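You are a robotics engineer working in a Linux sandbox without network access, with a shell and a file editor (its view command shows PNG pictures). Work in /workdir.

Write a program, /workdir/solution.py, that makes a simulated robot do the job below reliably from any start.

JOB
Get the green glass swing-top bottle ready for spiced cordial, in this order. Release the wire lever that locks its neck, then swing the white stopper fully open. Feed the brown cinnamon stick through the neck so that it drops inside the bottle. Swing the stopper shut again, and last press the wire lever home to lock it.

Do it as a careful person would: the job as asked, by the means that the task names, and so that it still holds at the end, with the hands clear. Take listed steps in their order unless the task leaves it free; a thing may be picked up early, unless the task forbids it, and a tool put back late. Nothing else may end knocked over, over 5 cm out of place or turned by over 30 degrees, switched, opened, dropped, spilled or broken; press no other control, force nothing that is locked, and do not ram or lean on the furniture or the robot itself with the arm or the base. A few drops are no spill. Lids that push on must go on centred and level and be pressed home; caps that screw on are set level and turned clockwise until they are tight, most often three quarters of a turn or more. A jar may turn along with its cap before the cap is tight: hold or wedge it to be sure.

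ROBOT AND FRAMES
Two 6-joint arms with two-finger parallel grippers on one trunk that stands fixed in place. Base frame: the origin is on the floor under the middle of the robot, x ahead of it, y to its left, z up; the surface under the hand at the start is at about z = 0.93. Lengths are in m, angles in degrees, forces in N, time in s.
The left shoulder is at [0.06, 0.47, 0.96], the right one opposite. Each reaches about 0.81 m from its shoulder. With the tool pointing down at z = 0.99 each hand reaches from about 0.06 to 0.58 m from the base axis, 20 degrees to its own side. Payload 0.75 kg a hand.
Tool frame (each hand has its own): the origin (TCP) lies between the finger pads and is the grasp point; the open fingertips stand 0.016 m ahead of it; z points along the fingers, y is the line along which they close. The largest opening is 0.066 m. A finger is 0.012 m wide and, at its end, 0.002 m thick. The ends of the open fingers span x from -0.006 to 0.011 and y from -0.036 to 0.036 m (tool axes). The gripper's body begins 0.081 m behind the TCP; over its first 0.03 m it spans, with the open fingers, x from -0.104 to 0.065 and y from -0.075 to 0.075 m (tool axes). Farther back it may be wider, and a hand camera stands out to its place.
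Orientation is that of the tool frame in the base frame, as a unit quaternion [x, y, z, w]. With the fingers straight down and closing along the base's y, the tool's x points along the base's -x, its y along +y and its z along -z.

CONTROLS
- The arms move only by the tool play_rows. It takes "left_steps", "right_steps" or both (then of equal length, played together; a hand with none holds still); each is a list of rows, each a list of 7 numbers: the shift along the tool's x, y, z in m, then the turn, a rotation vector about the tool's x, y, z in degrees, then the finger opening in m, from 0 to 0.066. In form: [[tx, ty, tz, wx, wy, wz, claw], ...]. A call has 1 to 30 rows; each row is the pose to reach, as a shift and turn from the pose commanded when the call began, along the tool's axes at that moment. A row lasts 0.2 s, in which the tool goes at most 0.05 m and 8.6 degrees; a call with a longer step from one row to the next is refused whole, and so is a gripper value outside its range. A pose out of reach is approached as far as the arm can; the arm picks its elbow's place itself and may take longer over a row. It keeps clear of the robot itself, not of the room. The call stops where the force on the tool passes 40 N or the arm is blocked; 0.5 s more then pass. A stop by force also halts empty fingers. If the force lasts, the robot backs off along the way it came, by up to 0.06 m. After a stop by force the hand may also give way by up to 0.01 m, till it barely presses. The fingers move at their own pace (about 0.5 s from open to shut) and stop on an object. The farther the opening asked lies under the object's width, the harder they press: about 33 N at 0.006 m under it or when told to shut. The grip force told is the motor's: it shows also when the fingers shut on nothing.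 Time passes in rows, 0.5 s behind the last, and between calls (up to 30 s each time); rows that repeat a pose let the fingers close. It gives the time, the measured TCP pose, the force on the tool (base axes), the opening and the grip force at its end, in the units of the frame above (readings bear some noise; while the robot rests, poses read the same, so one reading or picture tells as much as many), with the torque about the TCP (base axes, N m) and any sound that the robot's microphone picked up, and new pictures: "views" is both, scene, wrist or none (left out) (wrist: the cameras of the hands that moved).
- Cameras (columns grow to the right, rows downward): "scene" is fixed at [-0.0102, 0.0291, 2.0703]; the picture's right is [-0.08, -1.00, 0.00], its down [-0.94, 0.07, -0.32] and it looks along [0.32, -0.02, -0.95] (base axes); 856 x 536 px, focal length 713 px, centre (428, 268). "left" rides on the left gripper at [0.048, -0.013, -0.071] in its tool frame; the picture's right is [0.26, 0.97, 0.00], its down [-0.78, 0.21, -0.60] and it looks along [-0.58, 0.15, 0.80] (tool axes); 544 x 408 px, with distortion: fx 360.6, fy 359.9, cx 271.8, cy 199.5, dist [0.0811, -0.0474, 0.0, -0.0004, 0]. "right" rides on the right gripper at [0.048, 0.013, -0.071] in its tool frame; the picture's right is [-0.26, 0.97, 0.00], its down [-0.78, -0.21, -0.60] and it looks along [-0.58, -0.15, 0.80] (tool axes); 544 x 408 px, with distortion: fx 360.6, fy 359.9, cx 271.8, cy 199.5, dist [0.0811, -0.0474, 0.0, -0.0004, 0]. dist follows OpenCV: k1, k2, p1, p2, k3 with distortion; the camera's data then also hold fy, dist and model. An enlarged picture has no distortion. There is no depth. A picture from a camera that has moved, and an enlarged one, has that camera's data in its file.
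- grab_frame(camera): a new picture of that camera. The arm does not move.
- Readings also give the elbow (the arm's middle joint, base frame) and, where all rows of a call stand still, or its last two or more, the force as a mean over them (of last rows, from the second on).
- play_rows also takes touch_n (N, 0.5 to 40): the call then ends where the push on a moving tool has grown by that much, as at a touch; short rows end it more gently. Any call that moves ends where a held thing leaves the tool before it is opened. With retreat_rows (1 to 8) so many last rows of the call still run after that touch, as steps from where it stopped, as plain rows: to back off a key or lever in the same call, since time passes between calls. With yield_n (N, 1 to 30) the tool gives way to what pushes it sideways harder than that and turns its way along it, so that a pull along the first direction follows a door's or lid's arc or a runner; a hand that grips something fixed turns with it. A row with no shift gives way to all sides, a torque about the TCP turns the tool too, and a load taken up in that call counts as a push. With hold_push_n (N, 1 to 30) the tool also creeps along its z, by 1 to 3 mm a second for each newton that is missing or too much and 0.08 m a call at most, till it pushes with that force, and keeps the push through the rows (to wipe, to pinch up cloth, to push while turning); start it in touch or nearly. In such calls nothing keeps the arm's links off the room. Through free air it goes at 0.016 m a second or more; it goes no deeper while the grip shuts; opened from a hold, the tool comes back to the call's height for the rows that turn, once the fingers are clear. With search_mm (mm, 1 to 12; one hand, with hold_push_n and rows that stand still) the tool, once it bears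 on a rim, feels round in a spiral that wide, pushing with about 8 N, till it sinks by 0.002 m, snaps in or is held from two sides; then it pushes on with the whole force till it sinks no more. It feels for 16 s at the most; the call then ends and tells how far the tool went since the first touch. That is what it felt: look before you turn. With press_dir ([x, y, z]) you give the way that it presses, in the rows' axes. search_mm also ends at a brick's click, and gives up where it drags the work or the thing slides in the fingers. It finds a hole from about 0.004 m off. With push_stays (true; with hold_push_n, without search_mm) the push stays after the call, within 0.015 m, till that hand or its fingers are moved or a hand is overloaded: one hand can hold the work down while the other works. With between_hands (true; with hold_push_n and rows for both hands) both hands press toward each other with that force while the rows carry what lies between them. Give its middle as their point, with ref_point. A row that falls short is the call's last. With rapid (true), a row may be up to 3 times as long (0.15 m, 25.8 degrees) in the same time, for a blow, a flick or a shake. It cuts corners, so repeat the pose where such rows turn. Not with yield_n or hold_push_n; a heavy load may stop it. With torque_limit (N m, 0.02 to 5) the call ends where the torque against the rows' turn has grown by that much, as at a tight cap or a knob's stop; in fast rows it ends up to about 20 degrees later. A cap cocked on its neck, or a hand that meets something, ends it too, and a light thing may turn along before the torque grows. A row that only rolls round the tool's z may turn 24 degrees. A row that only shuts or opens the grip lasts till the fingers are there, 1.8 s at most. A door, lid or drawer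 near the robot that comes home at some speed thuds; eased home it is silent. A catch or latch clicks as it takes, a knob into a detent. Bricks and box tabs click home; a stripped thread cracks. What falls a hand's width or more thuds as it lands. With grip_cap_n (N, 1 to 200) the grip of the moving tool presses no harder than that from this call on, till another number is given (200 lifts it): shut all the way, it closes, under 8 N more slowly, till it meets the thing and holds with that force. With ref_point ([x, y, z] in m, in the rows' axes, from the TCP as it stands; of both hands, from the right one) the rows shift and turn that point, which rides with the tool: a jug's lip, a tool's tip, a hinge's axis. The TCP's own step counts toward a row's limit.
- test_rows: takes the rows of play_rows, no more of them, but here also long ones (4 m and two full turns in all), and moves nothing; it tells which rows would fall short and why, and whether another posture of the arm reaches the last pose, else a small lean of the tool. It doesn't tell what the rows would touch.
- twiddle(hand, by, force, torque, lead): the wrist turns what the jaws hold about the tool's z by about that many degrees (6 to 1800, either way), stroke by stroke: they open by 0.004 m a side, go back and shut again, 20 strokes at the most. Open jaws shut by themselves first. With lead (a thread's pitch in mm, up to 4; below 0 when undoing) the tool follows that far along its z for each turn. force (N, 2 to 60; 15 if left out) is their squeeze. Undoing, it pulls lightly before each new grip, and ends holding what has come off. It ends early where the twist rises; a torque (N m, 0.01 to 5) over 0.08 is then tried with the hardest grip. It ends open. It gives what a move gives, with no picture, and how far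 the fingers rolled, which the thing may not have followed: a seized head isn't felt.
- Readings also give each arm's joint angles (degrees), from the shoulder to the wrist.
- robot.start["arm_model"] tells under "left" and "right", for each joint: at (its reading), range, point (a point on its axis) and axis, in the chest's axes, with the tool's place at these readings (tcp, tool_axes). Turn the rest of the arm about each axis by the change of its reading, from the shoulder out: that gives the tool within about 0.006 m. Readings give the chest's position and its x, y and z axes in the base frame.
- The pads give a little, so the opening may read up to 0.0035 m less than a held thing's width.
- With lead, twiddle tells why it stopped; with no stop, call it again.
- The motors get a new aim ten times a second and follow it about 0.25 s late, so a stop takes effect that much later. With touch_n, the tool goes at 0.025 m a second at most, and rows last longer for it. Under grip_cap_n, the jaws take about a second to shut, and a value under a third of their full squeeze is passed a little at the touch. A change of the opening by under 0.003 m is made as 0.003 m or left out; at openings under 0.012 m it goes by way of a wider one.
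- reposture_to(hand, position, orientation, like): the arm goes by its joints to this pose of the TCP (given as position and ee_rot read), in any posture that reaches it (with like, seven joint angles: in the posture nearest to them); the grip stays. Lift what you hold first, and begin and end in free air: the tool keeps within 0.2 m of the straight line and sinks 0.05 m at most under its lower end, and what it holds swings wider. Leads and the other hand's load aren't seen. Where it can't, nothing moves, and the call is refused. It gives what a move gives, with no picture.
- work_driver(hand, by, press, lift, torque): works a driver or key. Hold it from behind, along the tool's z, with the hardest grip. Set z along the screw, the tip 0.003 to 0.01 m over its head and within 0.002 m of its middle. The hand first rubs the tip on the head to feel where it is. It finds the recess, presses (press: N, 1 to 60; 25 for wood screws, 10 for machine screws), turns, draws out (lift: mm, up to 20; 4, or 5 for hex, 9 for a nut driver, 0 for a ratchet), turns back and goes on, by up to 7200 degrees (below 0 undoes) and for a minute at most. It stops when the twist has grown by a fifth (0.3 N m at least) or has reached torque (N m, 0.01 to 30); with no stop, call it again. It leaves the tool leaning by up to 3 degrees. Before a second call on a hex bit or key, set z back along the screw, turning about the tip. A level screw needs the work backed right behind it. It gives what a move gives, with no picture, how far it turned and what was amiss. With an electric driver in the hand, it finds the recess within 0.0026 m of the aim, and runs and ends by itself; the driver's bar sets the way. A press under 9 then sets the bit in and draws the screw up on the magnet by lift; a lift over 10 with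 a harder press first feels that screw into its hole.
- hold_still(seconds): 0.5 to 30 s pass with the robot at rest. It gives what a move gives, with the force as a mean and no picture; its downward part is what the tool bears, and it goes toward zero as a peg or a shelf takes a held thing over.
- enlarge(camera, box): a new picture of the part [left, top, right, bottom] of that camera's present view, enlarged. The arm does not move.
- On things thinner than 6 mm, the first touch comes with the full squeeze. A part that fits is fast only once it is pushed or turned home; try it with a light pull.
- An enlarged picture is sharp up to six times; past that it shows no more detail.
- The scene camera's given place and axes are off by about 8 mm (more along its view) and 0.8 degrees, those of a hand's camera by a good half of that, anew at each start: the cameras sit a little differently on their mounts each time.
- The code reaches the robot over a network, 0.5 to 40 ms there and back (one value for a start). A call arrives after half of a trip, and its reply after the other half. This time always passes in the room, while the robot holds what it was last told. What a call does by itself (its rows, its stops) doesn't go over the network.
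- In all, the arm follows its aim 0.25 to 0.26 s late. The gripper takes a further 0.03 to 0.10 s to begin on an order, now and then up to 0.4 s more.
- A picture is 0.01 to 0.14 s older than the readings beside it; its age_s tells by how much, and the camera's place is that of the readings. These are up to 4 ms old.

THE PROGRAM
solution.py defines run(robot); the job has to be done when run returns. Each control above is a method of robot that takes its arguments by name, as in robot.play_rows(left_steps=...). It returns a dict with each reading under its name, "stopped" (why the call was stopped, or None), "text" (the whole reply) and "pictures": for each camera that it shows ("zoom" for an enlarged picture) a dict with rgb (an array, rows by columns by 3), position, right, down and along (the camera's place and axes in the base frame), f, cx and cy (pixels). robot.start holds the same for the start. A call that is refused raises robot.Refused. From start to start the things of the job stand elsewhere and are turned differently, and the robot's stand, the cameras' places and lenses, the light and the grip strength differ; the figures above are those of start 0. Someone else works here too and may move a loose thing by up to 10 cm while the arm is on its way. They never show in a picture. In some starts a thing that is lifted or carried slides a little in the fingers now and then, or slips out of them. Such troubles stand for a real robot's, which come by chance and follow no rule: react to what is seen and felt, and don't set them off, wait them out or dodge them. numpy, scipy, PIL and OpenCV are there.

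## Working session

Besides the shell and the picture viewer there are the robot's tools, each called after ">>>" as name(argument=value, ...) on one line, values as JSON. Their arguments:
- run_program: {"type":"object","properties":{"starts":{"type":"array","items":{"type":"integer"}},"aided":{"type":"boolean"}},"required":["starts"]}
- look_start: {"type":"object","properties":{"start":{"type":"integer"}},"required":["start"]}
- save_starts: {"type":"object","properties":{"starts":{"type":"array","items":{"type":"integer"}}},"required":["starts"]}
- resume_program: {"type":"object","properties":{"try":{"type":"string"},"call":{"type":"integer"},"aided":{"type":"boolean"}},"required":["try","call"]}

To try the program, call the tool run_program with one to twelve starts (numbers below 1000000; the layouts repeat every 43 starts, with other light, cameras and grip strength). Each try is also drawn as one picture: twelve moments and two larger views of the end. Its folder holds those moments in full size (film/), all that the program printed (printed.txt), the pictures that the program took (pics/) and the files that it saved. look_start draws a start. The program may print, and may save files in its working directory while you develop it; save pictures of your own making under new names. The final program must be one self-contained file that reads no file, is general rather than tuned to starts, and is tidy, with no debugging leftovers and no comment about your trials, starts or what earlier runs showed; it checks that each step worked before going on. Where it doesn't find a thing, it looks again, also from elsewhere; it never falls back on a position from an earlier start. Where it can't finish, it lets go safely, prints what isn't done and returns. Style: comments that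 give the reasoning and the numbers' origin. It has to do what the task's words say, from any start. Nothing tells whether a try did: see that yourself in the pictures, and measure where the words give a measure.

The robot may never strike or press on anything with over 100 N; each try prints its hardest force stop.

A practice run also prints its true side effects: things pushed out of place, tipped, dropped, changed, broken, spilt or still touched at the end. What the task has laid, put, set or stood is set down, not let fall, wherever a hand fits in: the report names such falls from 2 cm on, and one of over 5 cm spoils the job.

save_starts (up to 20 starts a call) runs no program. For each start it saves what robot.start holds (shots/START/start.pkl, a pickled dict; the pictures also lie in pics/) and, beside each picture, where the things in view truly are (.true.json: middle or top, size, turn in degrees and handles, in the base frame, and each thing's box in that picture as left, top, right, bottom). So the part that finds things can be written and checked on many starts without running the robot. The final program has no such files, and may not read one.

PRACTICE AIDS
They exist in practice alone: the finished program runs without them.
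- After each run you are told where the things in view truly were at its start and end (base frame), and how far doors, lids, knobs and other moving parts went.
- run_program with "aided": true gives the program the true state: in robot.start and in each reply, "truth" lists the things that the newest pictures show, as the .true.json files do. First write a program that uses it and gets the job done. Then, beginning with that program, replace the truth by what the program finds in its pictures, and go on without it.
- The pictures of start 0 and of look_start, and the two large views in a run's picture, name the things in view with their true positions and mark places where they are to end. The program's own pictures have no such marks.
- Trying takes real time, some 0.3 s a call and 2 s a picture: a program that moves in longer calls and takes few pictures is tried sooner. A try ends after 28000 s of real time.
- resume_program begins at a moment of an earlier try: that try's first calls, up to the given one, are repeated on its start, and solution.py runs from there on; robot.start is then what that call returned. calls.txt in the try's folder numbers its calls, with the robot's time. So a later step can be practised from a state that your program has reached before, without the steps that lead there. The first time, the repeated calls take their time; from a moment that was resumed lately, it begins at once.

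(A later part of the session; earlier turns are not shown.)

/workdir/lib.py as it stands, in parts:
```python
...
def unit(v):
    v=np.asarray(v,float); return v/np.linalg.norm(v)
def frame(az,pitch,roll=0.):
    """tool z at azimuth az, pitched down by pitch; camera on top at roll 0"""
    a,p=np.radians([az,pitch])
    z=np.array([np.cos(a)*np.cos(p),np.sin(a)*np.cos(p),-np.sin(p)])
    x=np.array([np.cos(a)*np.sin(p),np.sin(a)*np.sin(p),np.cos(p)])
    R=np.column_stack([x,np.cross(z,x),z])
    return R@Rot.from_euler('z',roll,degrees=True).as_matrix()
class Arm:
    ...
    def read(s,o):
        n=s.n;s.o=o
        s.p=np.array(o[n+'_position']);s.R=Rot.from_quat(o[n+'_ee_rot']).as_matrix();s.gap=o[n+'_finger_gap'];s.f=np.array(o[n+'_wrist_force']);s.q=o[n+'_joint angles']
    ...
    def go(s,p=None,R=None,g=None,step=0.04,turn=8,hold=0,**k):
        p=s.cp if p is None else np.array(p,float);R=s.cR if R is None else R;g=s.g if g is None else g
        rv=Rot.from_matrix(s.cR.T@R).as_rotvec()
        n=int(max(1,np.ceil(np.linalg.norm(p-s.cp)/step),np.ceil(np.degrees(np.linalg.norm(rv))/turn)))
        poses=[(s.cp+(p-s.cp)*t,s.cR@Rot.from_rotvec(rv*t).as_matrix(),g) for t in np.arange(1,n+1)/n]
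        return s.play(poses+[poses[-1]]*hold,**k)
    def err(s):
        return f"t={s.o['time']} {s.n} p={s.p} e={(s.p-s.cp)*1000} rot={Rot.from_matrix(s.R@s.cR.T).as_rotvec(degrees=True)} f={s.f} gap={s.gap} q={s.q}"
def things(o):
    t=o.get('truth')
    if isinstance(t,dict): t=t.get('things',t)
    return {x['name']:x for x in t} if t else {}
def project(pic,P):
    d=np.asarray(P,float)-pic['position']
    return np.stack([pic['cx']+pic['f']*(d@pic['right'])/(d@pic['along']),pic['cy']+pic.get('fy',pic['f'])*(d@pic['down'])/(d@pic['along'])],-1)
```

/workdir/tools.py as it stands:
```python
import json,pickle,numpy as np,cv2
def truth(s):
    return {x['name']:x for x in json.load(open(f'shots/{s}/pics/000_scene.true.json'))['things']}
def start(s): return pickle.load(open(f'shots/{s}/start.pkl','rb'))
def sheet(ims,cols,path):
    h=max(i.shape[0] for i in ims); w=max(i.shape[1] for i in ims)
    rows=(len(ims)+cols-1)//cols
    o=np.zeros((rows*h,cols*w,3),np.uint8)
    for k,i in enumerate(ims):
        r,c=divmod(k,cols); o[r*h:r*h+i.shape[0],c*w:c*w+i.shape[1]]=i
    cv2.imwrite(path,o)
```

View /workdir/runs/004_start0/film.png

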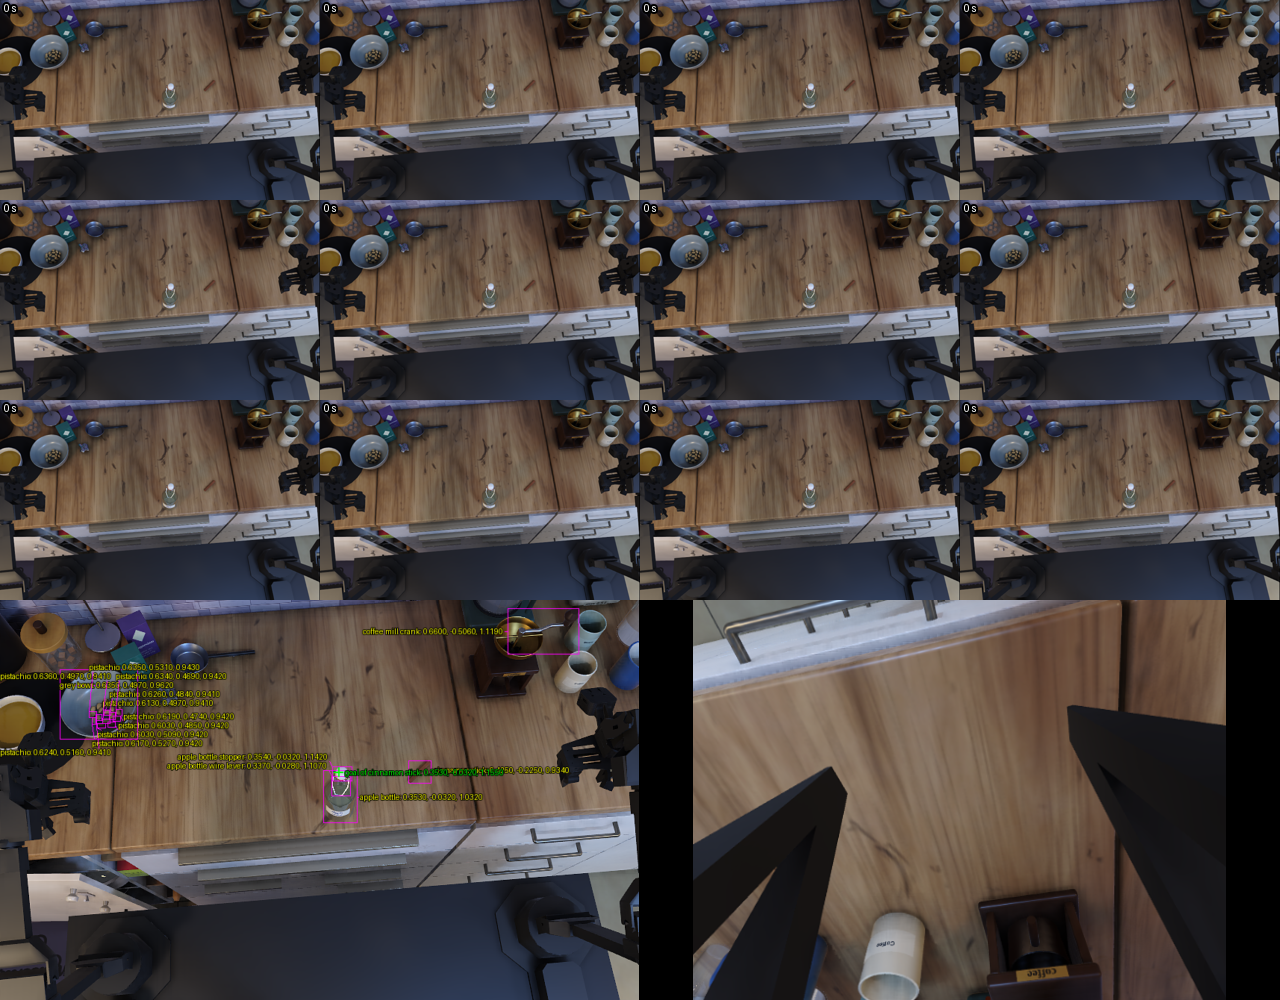

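```bash
cd /workdir; cat >> lib.py <<'E'

class Kin:
    """closed-form kinematics of the 6-joint arm (spherical wrist)"""
    def __init__(s,start,name):
        m=start['arm_model'][name]; s.m=m
        s.c=np.array(start['chest position']); C=np.array(start['chest axes']).T
        s.at=np.array(m['at']); s.rng=np.array(m['range'])
        s.pt=np.array(m['point'])@C.T+s.c; s.ax=np.array(m['axis'])@C.T
        s.tcp=C@np.array(m['tcp'])+s.c; s.R0=C@np.array(m['tool_axes']).T
        s.sg=1 if name=='right' else -1
    def fk(s,q,pts=False):
        R=np.eye(3);t=np.zeros(3);P=[];A=[]
        for i in (0,1,3,4,5,6):
            P.append(R@s.pt[i]+t);A.append(R@unit(s.ax[i]))
            Ri=Rot.from_rotvec(unit(s.ax[i])*np.radians(q[i]-s.at[i])).as_matrix()
            t=t+R@(s.pt[i]-Ri@s.pt[i]);R=R@Ri
        if pts: return R@s.tcp+t,R@s.R0,np.array(P),np.array(A)
        return R@s.tcp+t,R@s.R0
    def ik(s,p,R):
        """all elbow-up solutions, unclipped; returns list of (q, margin)"""
        S=s.pt[1];E=s.pt[3];W=s.pt[5]
        a=np.linalg.norm(E-S);b=np.linalg.norm(W-E);d=np.linalg.norm(s.tcp-W)
        w=np.asarray(p)-R[:,2]*d-S
        r=np.hypot(w[0],w[1]);D=np.linalg.norm(w)
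        if D>a+b-1e-4: return []
        yaw=np.degrees(np.arctan2(w[1],w[0]))
        el=np.degrees(np.arctan2(w[2],r))
        up=el+np.degrees(np.arccos((a*a+D*D-b*b)/(2*a*D)))
        fo=el-np.degrees(np.arccos((b*b+D*D-a*a)/(2*b*D)))
        up0=np.degrees(np.arctan2((E-S)[2],(E-S)[0]));fo0=np.degrees(np.arctan2((W-E)[2],(W-E)[0]))
        q=np.zeros(7);q[0]=s.sg*yaw;q[1]=s.at[1]+up0-up;q[3]=s.at[3]+(up-fo)-(up0-fo0)
        F=(Rot.from_euler('z',yaw,degrees=True)*Rot.from_euler('y',-fo,degrees=True)).as_matrix()
        M=F.T@R@np.array([[0,0,-1],[0,1,0],[1,0,0]]).T@np.eye(3)
        M=F.T@R@np.array([[0,0,-1],[0,1,0],[1,0,0]])
        x=M[:,0];be=np.degrees(np.arccos(np.clip(x[0],-1,1)));al=np.degrees(np.arctan2(x[1],-x[2]));ga=np.degrees(np.arctan2(M[0,1],M[0,2]))
        out=[]
        for A,B,G in ((al,be,ga),(al+180,-be,ga+180)):
            qq=q.copy();qq[4]=(s.sg*A+180)%360-180;qq[5]=B;qq[6]=(s.sg*G+180)%360-180
            idx=[0,1,3,4,5,6]
            out.append((qq,min((qq-s.rng[:,0])[idx].min(),(s.rng[:,1]-qq)[idx].min())))
        return out
E
python3 -c "
from lib import *; from tools import *
st=start(0)
for n in ('left','right'):
    K=Kin(st,n); p,R=K.fk(K.at); print(K.at,K.ik(p,R))
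    q=np.array([20,10,0,70,50,40,100.]); p,R=K.fk(q); print(K.ik(p,R))
"

```

```text
[ -0.11 -19.3    0.    90.81   0.02 108.86  -0.22] [(array([ -0.1139, -19.3037,   0.    ,  90.8126,   0.0236, 108.8122,  -0.1753]), np.float64(17.187754088996343)), (array([  -0.1139,  -19.3037,    0.    ,   90.8126, -179.9764, -108.8122,  179.8247]), np.float64(-4.976438292381658))]
[(array([ 20.0084,  10.0029,   0.    ,  69.9751,  49.9022,  40.0121, 100.1406]), np.float64(59.99711647395188)), (array([  20.0084,   10.0029,    0.    ,   69.9751, -130.0978,  -40.0121,  -79.8594]), np.float64(44.902175282016856))]
[ -0.04 -19.27   0.    90.66  -0.05 108.92   0.14] [(array([ -0.0285, -19.2845,   0.    ,  90.6718,  -0.0546, 108.8886,   0.195 ]), np.float64(17.111405163190426)), (array([  -0.0285,  -19.2845,    0.    ,   90.6718,  179.9454, -108.8886, -179.805 ]), np.float64(-4.945360906570613))]
[(array([ 19.9928,  10.0243,   0.    ,  69.9347,  49.8807,  40.0484, 100.1567]), np.float64(59.97565832478469)), (array([  19.9928,   10.0243,    0.    ,   69.9347, -130.1193,  -40.0484,  -79.8433]), np.float64(44.88073182092711))]
```

```bash
cd /workdir; cat >> lib.py <<'E'
CAM={'left':np.array([0.048,-0.013,-0.071]),'right':np.array([0.048,0.013,-0.071])}
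LOOK={'left':unit([-0.58,0.15,0.80]),'right':unit([-0.58,-0.15,0.80])}
def quat(R): return [float(v) for v in Rot.from_matrix(R).as_quat()]
def repost(A,K,p,R,prefer=None):
    sol=K.ik(p,R)
    sol=[x for x in sol if x[1]>0]
    q=max(sol,key=lambda x:x[1])[0] if prefer is None else min(sol,key=lambda x:np.abs(x[0]-prefer).sum())[0]
    o=A.r.reposture_to(hand=A.n,position=[float(v) for v in p],orientation=quat(R),like=[float(v) for v in q])
    A.read(o);A.cp=np.array(p,float);A.cR=R
    if o['stopped']: print('STOP',o['stopped'])
    return o
def zoom(robot,cam,pic,P,half):
    u,v=project(pic,P);d=(P-pic['position'])@pic['along'];h=half*pic['f']/d
    H,W=pic['rgb'].shape[:2];w=h*W/H
    return robot.enlarge(camera=cam,box=[int(max(0,u-w)),int(max(0,v-h)),int(min(W,u+w)),int(min(H,v+h))])
E
cat > solution.py <<'E'
import sys,os
sys.path.insert(0,'/workdir')
from lib import *
def run(robot):
    T=things(robot.start)
    b=np.array(T['apple bottle']['centre']); top=np.array([b[0],b[1],1.12])
    for n,azs in (('right',(85,45)),('left',(-50,-100))):
        A=Arm(robot,n);K=Kin(robot.start,n);home=(A.cp.copy(),A.cR.copy())
        for az in azs:
            R=frame(az,37,180)
            p=top-R@LOOK[n]*0.19-R@CAM[n]
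            print(K.ik(p,R))
            o=A.go(p,R,hold=2,views='both');print(A.err())
            zoom(robot,n,o['pictures'][n],top,0.05)
        A.go(*home)
E
```

```text
(no output)
```

>>> run_program(starts=[0], aided=true)

```text
start 0: the program ran to its end; ended at 17 s after 10 calls; force stops 0; side effects: none; picture: runs/005_start0/film.png
truly, at the start (base frame, m): apple bottle wire lever middle [0.337, -0.028, 1.107], turned to -0.0 degrees (shut 0.0, open 60.0); apple bottle stopper middle [0.354, -0.032, 1.142], turned to -0.0 degrees (shut 0.0, open 130.0); cinnamon stick middle [0.425, -0.225, 0.934], turned 40.0 degrees; apple bottle middle [0.353, -0.032, 1.032], turned -103.0 degrees; coffee mill crank middle [0.66, -0.506, 1.119], turned to -0.0 degrees (shut 0.0, open 360.0); pistachio middle [0.603, 0.485, 0.942], turned -120.0 degrees; pistachio middle [0.603, 0.509, 0.942], turned -100.0 degrees; pistachio middle [0.613, 0.497, 0.941], turned -86.0 degrees; pistachio middle [0.619, 0.474, 0.942], turned -68.0 degrees; pistachio middle [0.617, 0.527, 0.942], turned 174.0 degrees; pistachio middle [0.626, 0.484, 0.941], turned -33.0 degrees; grey bowl middle [0.635, 0.497, 0.962], turned 0.0 degrees; pistachio middle [0.624, 0.516, 0.941], turned -148.0 degrees; pistachio middle [0.634, 0.469, 0.942], turned 30.0 degrees; pistachio middle [0.636, 0.497, 0.941], turned 92.0 degrees; pistachio middle [0.635, 0.531, 0.943], turned 116.0 degrees
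truly, at the end (base frame, m): apple bottle wire lever middle [0.337, -0.028, 1.107], turned to -0.0 degrees (shut 0.0, open 60.0); apple bottle stopper middle [0.354, -0.032, 1.142], turned to -0.0 degrees (shut 0.0, open 130.0); cinnamon stick middle [0.425, -0.225, 0.934], turned 40.0 degrees; apple bottle middle [0.353, -0.032, 1.032], turned -103.0 degrees; coffee mill crank middle [0.66, -0.506, 1.119], turned to -0.0 degrees (shut 0.0, open 360.0); pistachio middle [0.603, 0.485, 0.942], turned -120.0 degrees; pistachio middle [0.603, 0.509, 0.942], turned -100.0 degrees; pistachio middle [0.613, 0.497, 0.941], turned -86.0 degrees; pistachio middle [0.619, 0.474, 0.942], turned -68.0 degrees; pistachio middle [0.617, 0.527, 0.942], turned 174.0 degrees; pistachio middle [0.626, 0.484, 0.941], turned -33.0 degrees; grey bowl middle [0.635, 0.497, 0.962], turned 0.0 degrees; pistachio middle [0.624, 0.516, 0.941], turned -148.0 degrees; pistachio middle [0.634, 0.469, 0.942], turned 30.0 degrees; pistachio middle [0.636, 0.497, 0.941], turned 92.0 degrees; grounds cup middle [0.636, -0.45, 0.967], turned -90.0 degrees
truly, parts that move: apple bottle wire lever turns from 0 (shut) to 60 (open) degrees: -0 at the start, -0 to -0 on the way, -0 at the end; apple bottle stopper turns from 0 (shut) to 130 (open) degrees: -0 at the start, -0 to -0 on the way, -0 at the end; coffee mill crank turns from 0 (shut) to 360 (open) degrees: -0 at the start, -0 to -0 on the way, -0 at the end; drawer unit top drawer slides from 0 (shut) to 400 (open) mm: 0 at the start, 0 to 0 on the way, 0 at the end; baking cabinet top drawer slides from 0 (shut) to 400 (open) mm: 0 at the start, 0 to 0 on the way, 0 at the end
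[(array([ 35.0501,  -8.964 ,   0.    , 104.0158,  47.7992,  55.6138, -67.5165]), np.float64(70.38615225213597)), (array([  35.0501,   -8.964 ,    0.    ,  104.0158, -132.2008,  -55.6138,  112.4835]), np.float64(42.79916198658742))]
t=3.5 right p=[ 0.327  -0.1346  1.116 ] e=[-1.6338 -2.1156 -3.0738] rot=[-0.6669  0.0236  0.1059] f=[-8.9 -8.1 -4.1] gap=0.066 q=[35.2, -9.2, 0.0, 104.5, 46.9, 55.6, -67.2]
[(array([ 69.8704, -14.5713,   0.    , 109.5688, -32.0454,  39.274 ,  41.4417]), np.float64(68.43124934420274)), (array([  69.8704,  -14.5713,    0.    ,  109.5688,  147.9546,  -39.274 , -138.5583]), np.float64(27.045366807427172))]
t=5.7 right p=[ 0.2694 -0.0954  1.1152] e=[-0.3443 -2.0868 -3.8738] rot=[-0.8585 -0.2083  0.0316] f=[-1.  -8.6 -5.2] gap=0.066 q=[70.0, -14.5, 0.0, 110.0, -32.6, 39.7, 41.5]
[(array([ 70.1114,  -5.1591,   0.    ,  99.9451, -27.0709,  37.1146,  34.6012]), np.float64(75.15909952872966)), (array([  70.1114,   -5.1591,    0.    ,   99.9451,  152.9291,  -37.1146, -145.3988]), np.float64(22.07092164588795))]
t=11.4 left p=[0.2746 0.0397 1.1145] e=[-0.8049  3.3639 -4.5738] rot=[0.9961 0.0836 0.2379] f=[-4.1 13.6 -4.8] gap=0.066 q=[70.2, -5.3, 0.0, 100.5, -27.4, 37.8, 34.7]
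[(array([ 36.795 ,   8.5492,   0.    ,  83.1161,  50.332 ,  67.8369, -74.4588]), np.float64(58.16313300634107)), (array([  36.795 ,    8.5492,    0.    ,   83.1161, -129.668 ,  -67.8369,  105.5412]), np.float64(37.16313300634107))]
t=13.8 left p=[0.3542 0.0724 1.1152] e=[-1.2713  1.0331 -3.8738] rot=[ 1.0535 -0.1901  0.1688] f=[-14.    8.5  -7. ] gap=0.066 q=[37.1, 8.3, 0.0, 83.6, 49.2, 67.5, -74.0]
```

```bash
cd /workdir; ls runs/005_start0/pics; python3 -c "
from tools import *
import glob
f=sorted(glob.glob('runs/005_start0/pics/*zoom.png'))
ims=[cv2.imread(x)[::-1,::-1] for x in f]; print([i.shape for i in ims])
sheet([cv2.resize(i,None,fx=1.5,fy=1.5) for i in ims],2,'tmp/a.png')
f=sorted(glob.glob('runs/005_start0/pics/*t.png'))[2:];print(f)
sheet([cv2.imread(x)[::-1,::-1] for x in f],2,'tmp/b.png')
"
```

```text
000_left.json
000_left.png
000_right.json
000_right.png
000_scene.json
000_scene.png
001_right.json
001_right.png
001_scene.json
001_scene.png
002_zoom.json
002_zoom.png
003_right.json
003_right.png
003_scene.json
003_scene.png
004_zoom.json
004_zoom.png
006_left.json
006_left.png
006_scene.json
006_scene.png
007_zoom.json
007_zoom.png
008_left.json
008_left.png
008_scene.json
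008_scene.png
009_zoom.json
009_zoom.png
[(410, 544, 3), (410, 544, 3), (410, 544, 3), (410, 544, 3)]
['runs/005_start0/pics/001_right.png', 'runs/005_start0/pics/003_right.png', 'runs/005_start0/pics/006_left.png', 'runs/005_start0/pics/008_left.png']
```

View /workdir/tmp/a.png

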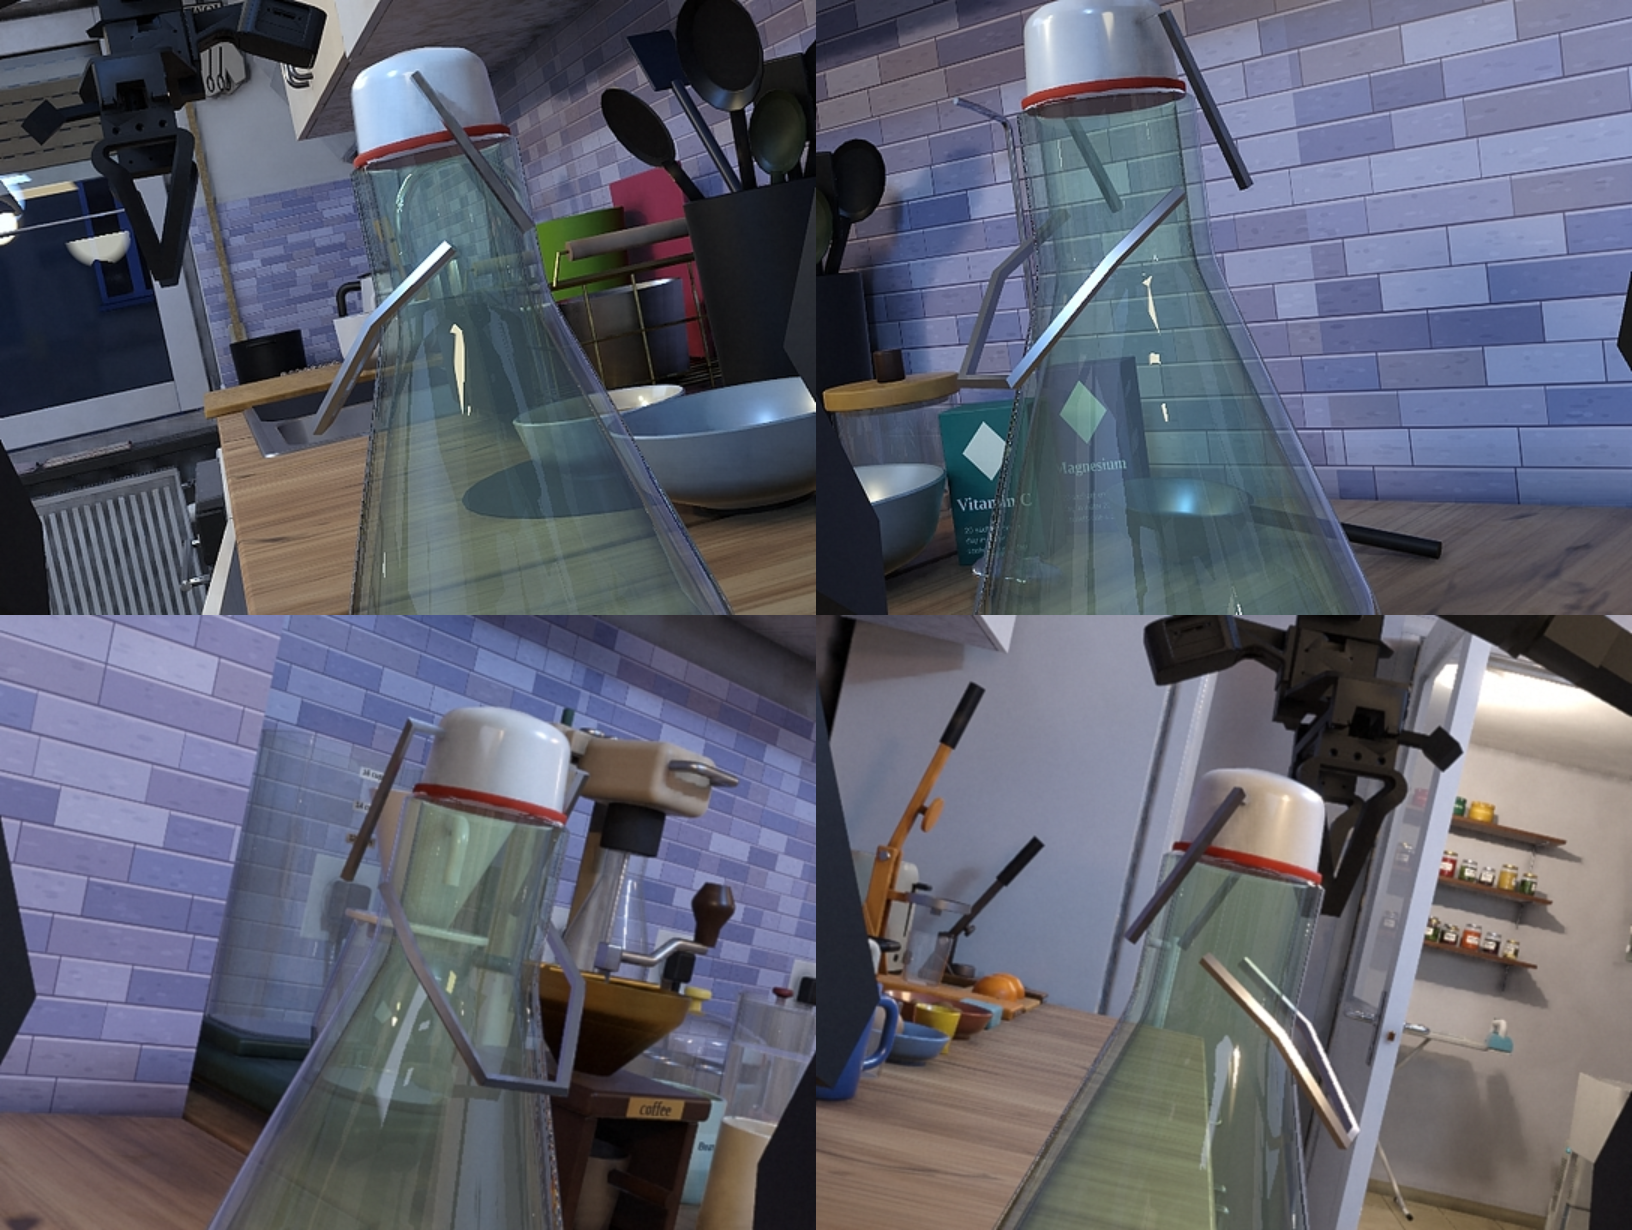

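View /workdir/tmp/b.png

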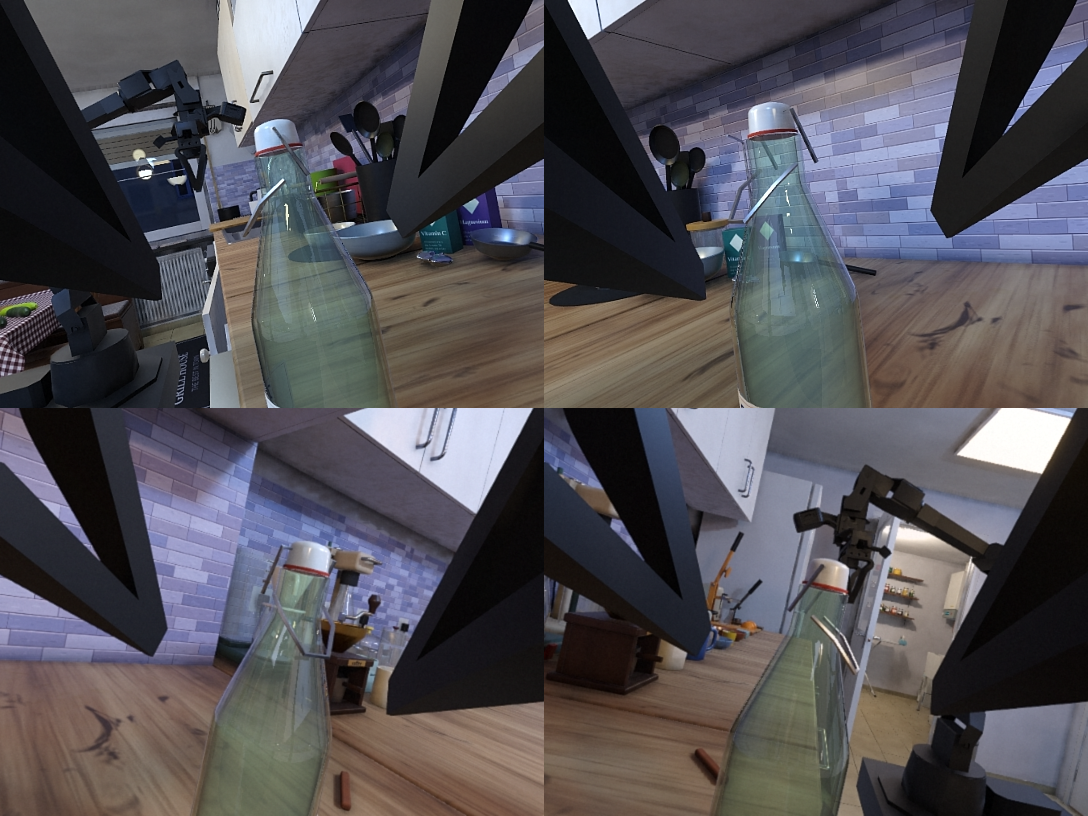

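```bash
cd /workdir; cat > solution.py <<'E'
import sys,os
sys.path.insert(0,'/workdir')
from lib import *
def run(robot):
    T=things(robot.start)
    b=np.array(T['apple bottle']['centre']); top=np.array([b[0],b[1],1.125])
    log=[]
    A=Arm(robot,'right');K=Kin(robot.start,'right');L=Arm(robot,'left')
    A.go([0.42,-0.28,1.08],frame(0,90,180),hold=2)
    for g in (0.066,0.044,0.022,0.0):
        o=A.go(g=g,hold=4,views='wrist');print(A.err());log.append(o)
        log.append(robot.enlarge(camera='right',box=[100,60,444,318]))
    for az,pitch,roll,d in ((48,0,-90,0.07),(48,0,-90,0.04),(48,0,90,0.05),(48,20,180,0.05)):
        R=frame(az,pitch,roll);p=top-R[:,2]*d
        print(K.ik(p,R), R[:,0])
        if roll!=-90 or d==0.07:
            A.go(A.cp-A.cR[:,2]*0.06)
            repost(A,K,top-R[:,2]*0.13,R)
        o=A.go(p,R,g=0.066 if d==0.07 else 0.0,hold=4,views='both');print(A.err());log.append(o)
        log.append(zoom(robot,'right',o['pictures']['right'],top,0.04))
        log.append(zoom(robot,'scene',o['pictures']['scene'],top,0.07))
    pickle.dump(log,open('log.pkl','wb'))
E
```

```text
(no output)
```

>>> run_program(starts=[31], aided=true)

```text
start 31: the program ran to its end; ended at 29 s after 27 calls; force stops 0; side effects: none; picture: runs/006_start31/film.png
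truly, at the start (base frame, m): apple bottle wire lever middle [0.361, -0.03, 1.107], turned to -0.0 degrees (shut 0.0, open 60.0); apple bottle stopper middle [0.372, -0.018, 1.142], turned to -0.0 degrees (shut 0.0, open 130.0); cinnamon stick middle [0.574, -0.117, 0.934], turned -179.0 degrees; apple bottle middle [0.372, -0.018, 1.032], turned -41.0 degrees; pistachio middle [0.603, 0.485, 0.942], turned -120.0 degrees; pistachio middle [0.603, 0.509, 0.942], turned -100.0 degrees; pistachio middle [0.613, 0.497, 0.941], turned -86.0 degrees; pistachio middle [0.619, 0.474, 0.942], turned -68.0 degrees; pistachio middle [0.617, 0.527, 0.942], turned 174.0 degrees; pistachio middle [0.626, 0.484, 0.941], turned -33.0 degrees; grey bowl middle [0.635, 0.497, 0.962], turned 0.0 degrees; pistachio middle [0.624, 0.516, 0.941], turned -148.0 degrees; pistachio middle [0.634, 0.469, 0.942], turned 30.0 degrees; pistachio middle [0.636, 0.497, 0.941], turned 92.0 degrees; grounds cup middle [0.636, -0.45, 0.967], turned -90.0 degrees; coffee mill middle [0.66, -0.45, 1.011], turned -90.0 degrees
truly, at the end (base frame, m): apple bottle wire lever middle [0.361, -0.03, 1.107], turned to -0.0 degrees (shut 0.0, open 60.0); apple bottle stopper middle [0.372, -0.018, 1.142], turned to -0.0 degrees (shut 0.0, open 130.0); cinnamon stick middle [0.574, -0.117, 0.934], turned -179.0 degrees; apple bottle middle [0.372, -0.018, 1.032], turned -41.0 degrees; pistachio middle [0.603, 0.485, 0.942], turned -120.0 degrees; pistachio middle [0.603, 0.509, 0.942], turned -100.0 degrees; pistachio middle [0.613, 0.497, 0.941], turned -86.0 degrees; pistachio middle [0.619, 0.474, 0.942], turned -68.0 degrees; pistachio middle [0.617, 0.527, 0.942], turned 174.0 degrees; pistachio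 middle [0.626, 0.484, 0.941], turned -33.0 degrees; grey bowl middle [0.635, 0.497, 0.962], turned 0.0 degrees; pistachio middle [0.624, 0.516, 0.941], turned -148.0 degrees; pistachio middle [0.634, 0.469, 0.942], turned 30.0 degrees; pistachio middle [0.636, 0.497, 0.941], turned 92.0 degrees; pistachio middle [0.635, 0.531, 0.943], turned 116.0 degrees; pistachio middle [0.644, 0.483, 0.942], turned 19.0 degrees
truly, parts that move: apple bottle wire lever turns from 0 (shut) to 60 (open) degrees: -0 at the start, -0 to -0 on the way, -0 at the end; apple bottle stopper turns from 0 (shut) to 130 (open) degrees: -0 at the start, -0 to -0 on the way, -0 at the end; drawer unit top drawer slides from 0 (shut) to 400 (open) mm: 0 at the start, 0 to 0 on the way, 0 at the end
t=3.7 right p=[ 0.4183 -0.2827  1.0788] e=[-1.7 -2.7 -1.2] rot=[-0.4584  0.4584 -0.    ] f=[-12.3  -7.6  -5.6] gap=0.0659 q=[27.7, 9.5, 0.0, 74.3, -0.2, 96.8, 27.7]
t=5.5 right p=[ 0.4195 -0.2813  1.0787] e=[-0.5 -1.3 -1.3] rot=[-0.4584  0.1146  0.1146] f=[-11.8  -6.4  -8.1] gap=0.0441 q=[27.8, 9.6, 0.0, 74.2, -0.3, 96.5, 27.7]
t=7.2 right p=[ 0.4196 -0.2812  1.0788] e=[-0.4 -1.2 -1.2] rot=[-0.4584  0.1146  0.1146] f=[-8.2 -5.6 -4.6] gap=0.022 q=[27.8, 9.6, 0.0, 74.2, -0.3, 96.5, 27.7]
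t=9.0 right p=[ 0.4197 -0.2811  1.0789] e=[-0.3 -1.1 -1.1] rot=[-0.4584  0.      0.1146] f=[-8.7 -5.  -4.5] gap=0.0 q=[27.8, 9.6, 0.0, 74.1, -0.3, 96.5, 27.7]
[(array([  62.3881,   -7.7758,    0.    ,  125.5668, -151.1985,   31.0493, -115.2213]), np.float64(23.801547805694838)), (array([ 62.3881,  -7.7758,   0.    , 125.5668,  28.8015, -31.0493,  64.7787]), np.float64(52.4331624301353))] [-0.7431  0.6691  0.    ]
t=15.2 right p=[ 0.3247 -0.0714  1.1176] e=[-0.4609 -1.3799 -7.4   ] rot=[-0.9715  0.6332 -0.1739] f=[ -8.1 -11.   -2. ] gap=0.0659 q=[62.5, -7.6, 0.0, 126.2, 29.6, -31.0, 64.1]
[(array([  61.0231,   -2.5705,    0.    ,  119.7313, -153.1479,   29.9267, -113.6906]), np.float64(21.852129519320073)), (array([ 61.0231,  -2.5705,   0.    , 119.7313,  26.8521, -29.9267,  66.3094]), np.float64(58.26872385240338))] [-0.7431  0.6691  0.    ]
t=16.8 right p=[ 0.3441 -0.0491  1.1172] e=[-1.1348 -1.3742 -7.8   ] rot=[-0.7744  0.471  -0.1274] f=[ -6.4 -10.6  -2.8] gap=0.0 q=[61.2, -2.4, 0.0, 120.6, 27.2, -30.2, 66.0]
[(array([  61.4489,   -4.2895,    0.    ,  121.7177, -152.5825,   30.3372,   65.8816]), np.float64(22.417524836051996)), (array([  61.4489,   -4.2895,    0.    ,  121.7177,   27.4175,  -30.3372, -114.1184]), np.float64(56.282294464052626))] [ 0.7431 -0.6691  0.    ]
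t=22.6 right p=[ 0.3368 -0.0566  1.1183] e=[-1.7435 -1.4428 -6.7   ] rot=[-0.8319  0.3193  0.082 ] f=[ -8.6 -10.3  -3.1] gap=0.0 q=[61.6, -4.3, 0.0, 122.6, 27.7, -30.5, -114.5]
[(array([ 60.8176,  -6.9559,   0.    , 107.3612, -50.7186,  15.624 ,  54.1072]), np.float64(70.63880782205362)), (array([  60.8176,   -6.9559,    0.    ,  107.3612,  129.2814,  -15.624 , -125.8928]), np.float64(45.71858620192768))] [-0.2289 -0.2542 -0.9397]
t=28.5 right p=[ 0.3387 -0.0551  1.1331] e=[-1.8611 -2.1836 -9.001 ] rot=[-0.8571  0.6407 -0.1579] f=[ -5.6 -10.1  -2.2] gap=0.0 q=[61.1, -7.0, 0.0, 108.5, -51.4, 16.0, 55.1]
```

```bash
cd /workdir; python3 -c "
from tools import *
log=pickle.load(open('runs/006_start31/log.pkl','rb'))
g=lambda im:(255*(im/255.)**0.55).astype(np.uint8)[:,:,::-1]
sheet([g(log[i]['pictures']['right']['rgb']) for i in (0,2,4,6)],2,'tmp/a.png')
ims=[]
for i in (8,11,14,17):
    ims+=[log[i]['pictures']['right']['rgb'][:,:,::-1],log[i+1]['pictures']['zoom']['rgb'][:,:,::-1],cv2.resize(log[i+2]['pictures']['zoom']['rgb'][:,:,::-1],None,fx=0.635,fy=0.635)]
sheet(ims,3,'tmp/b.png')
"
```

```text
(no output)
```

View /workdir/tmp/a.png

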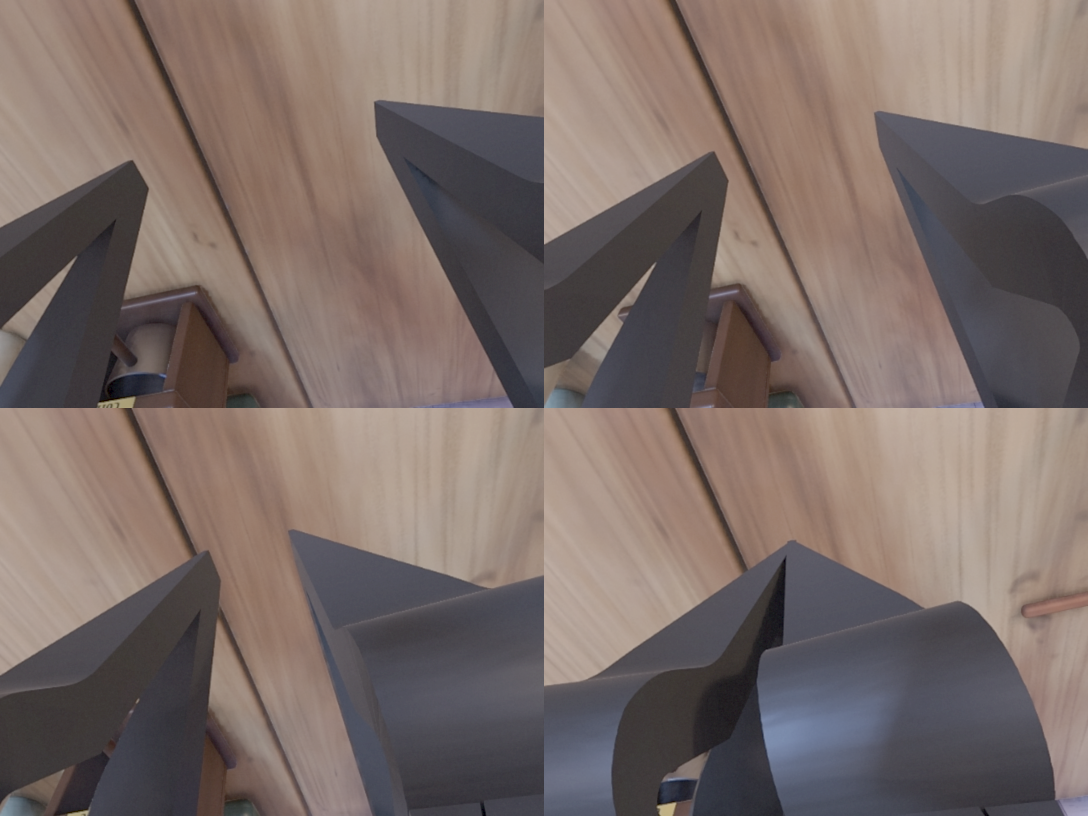

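View /workdir/tmp/b.png

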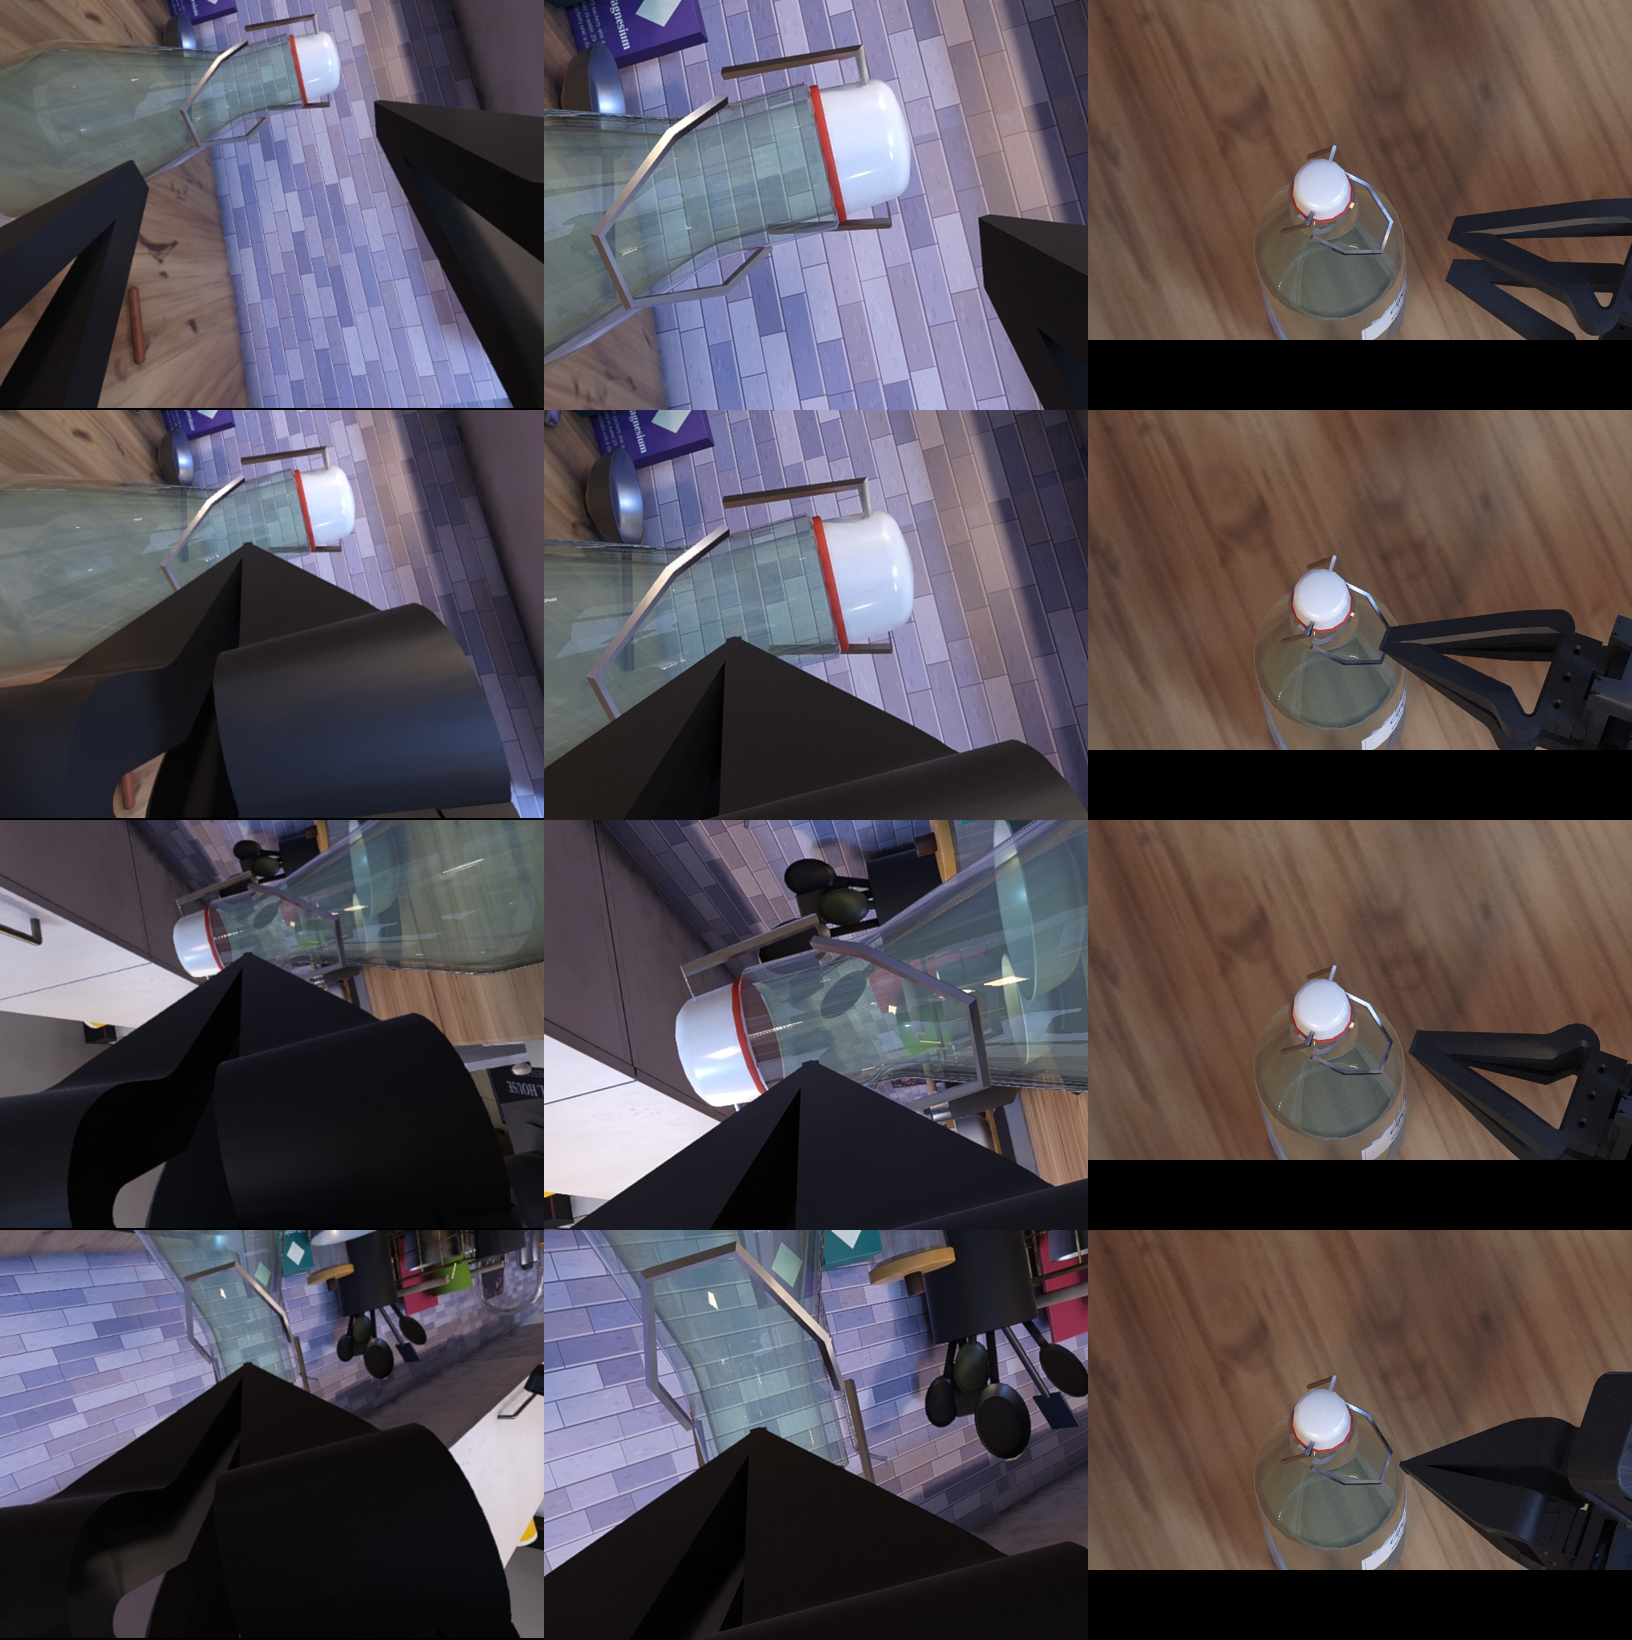

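```bash
cd /workdir; cat > solution.py <<'E'
import sys,os
sys.path.insert(0,'/workdir')
from lib import *
def run(robot):
    T=things(robot.start)
    b=np.array(T['apple bottle']['centre']); top=np.array([b[0],b[1],1.125])
    pic=robot.start['pictures']['scene']
    log=[zoom(robot,'scene',pic,top,0.06),zoom(robot,'scene',pic,np.array(T['cinnamon stick']['centre']),0.075)]
    pickle.dump(log,open('log.pkl','wb'))
E
```

```text
(no output)
```

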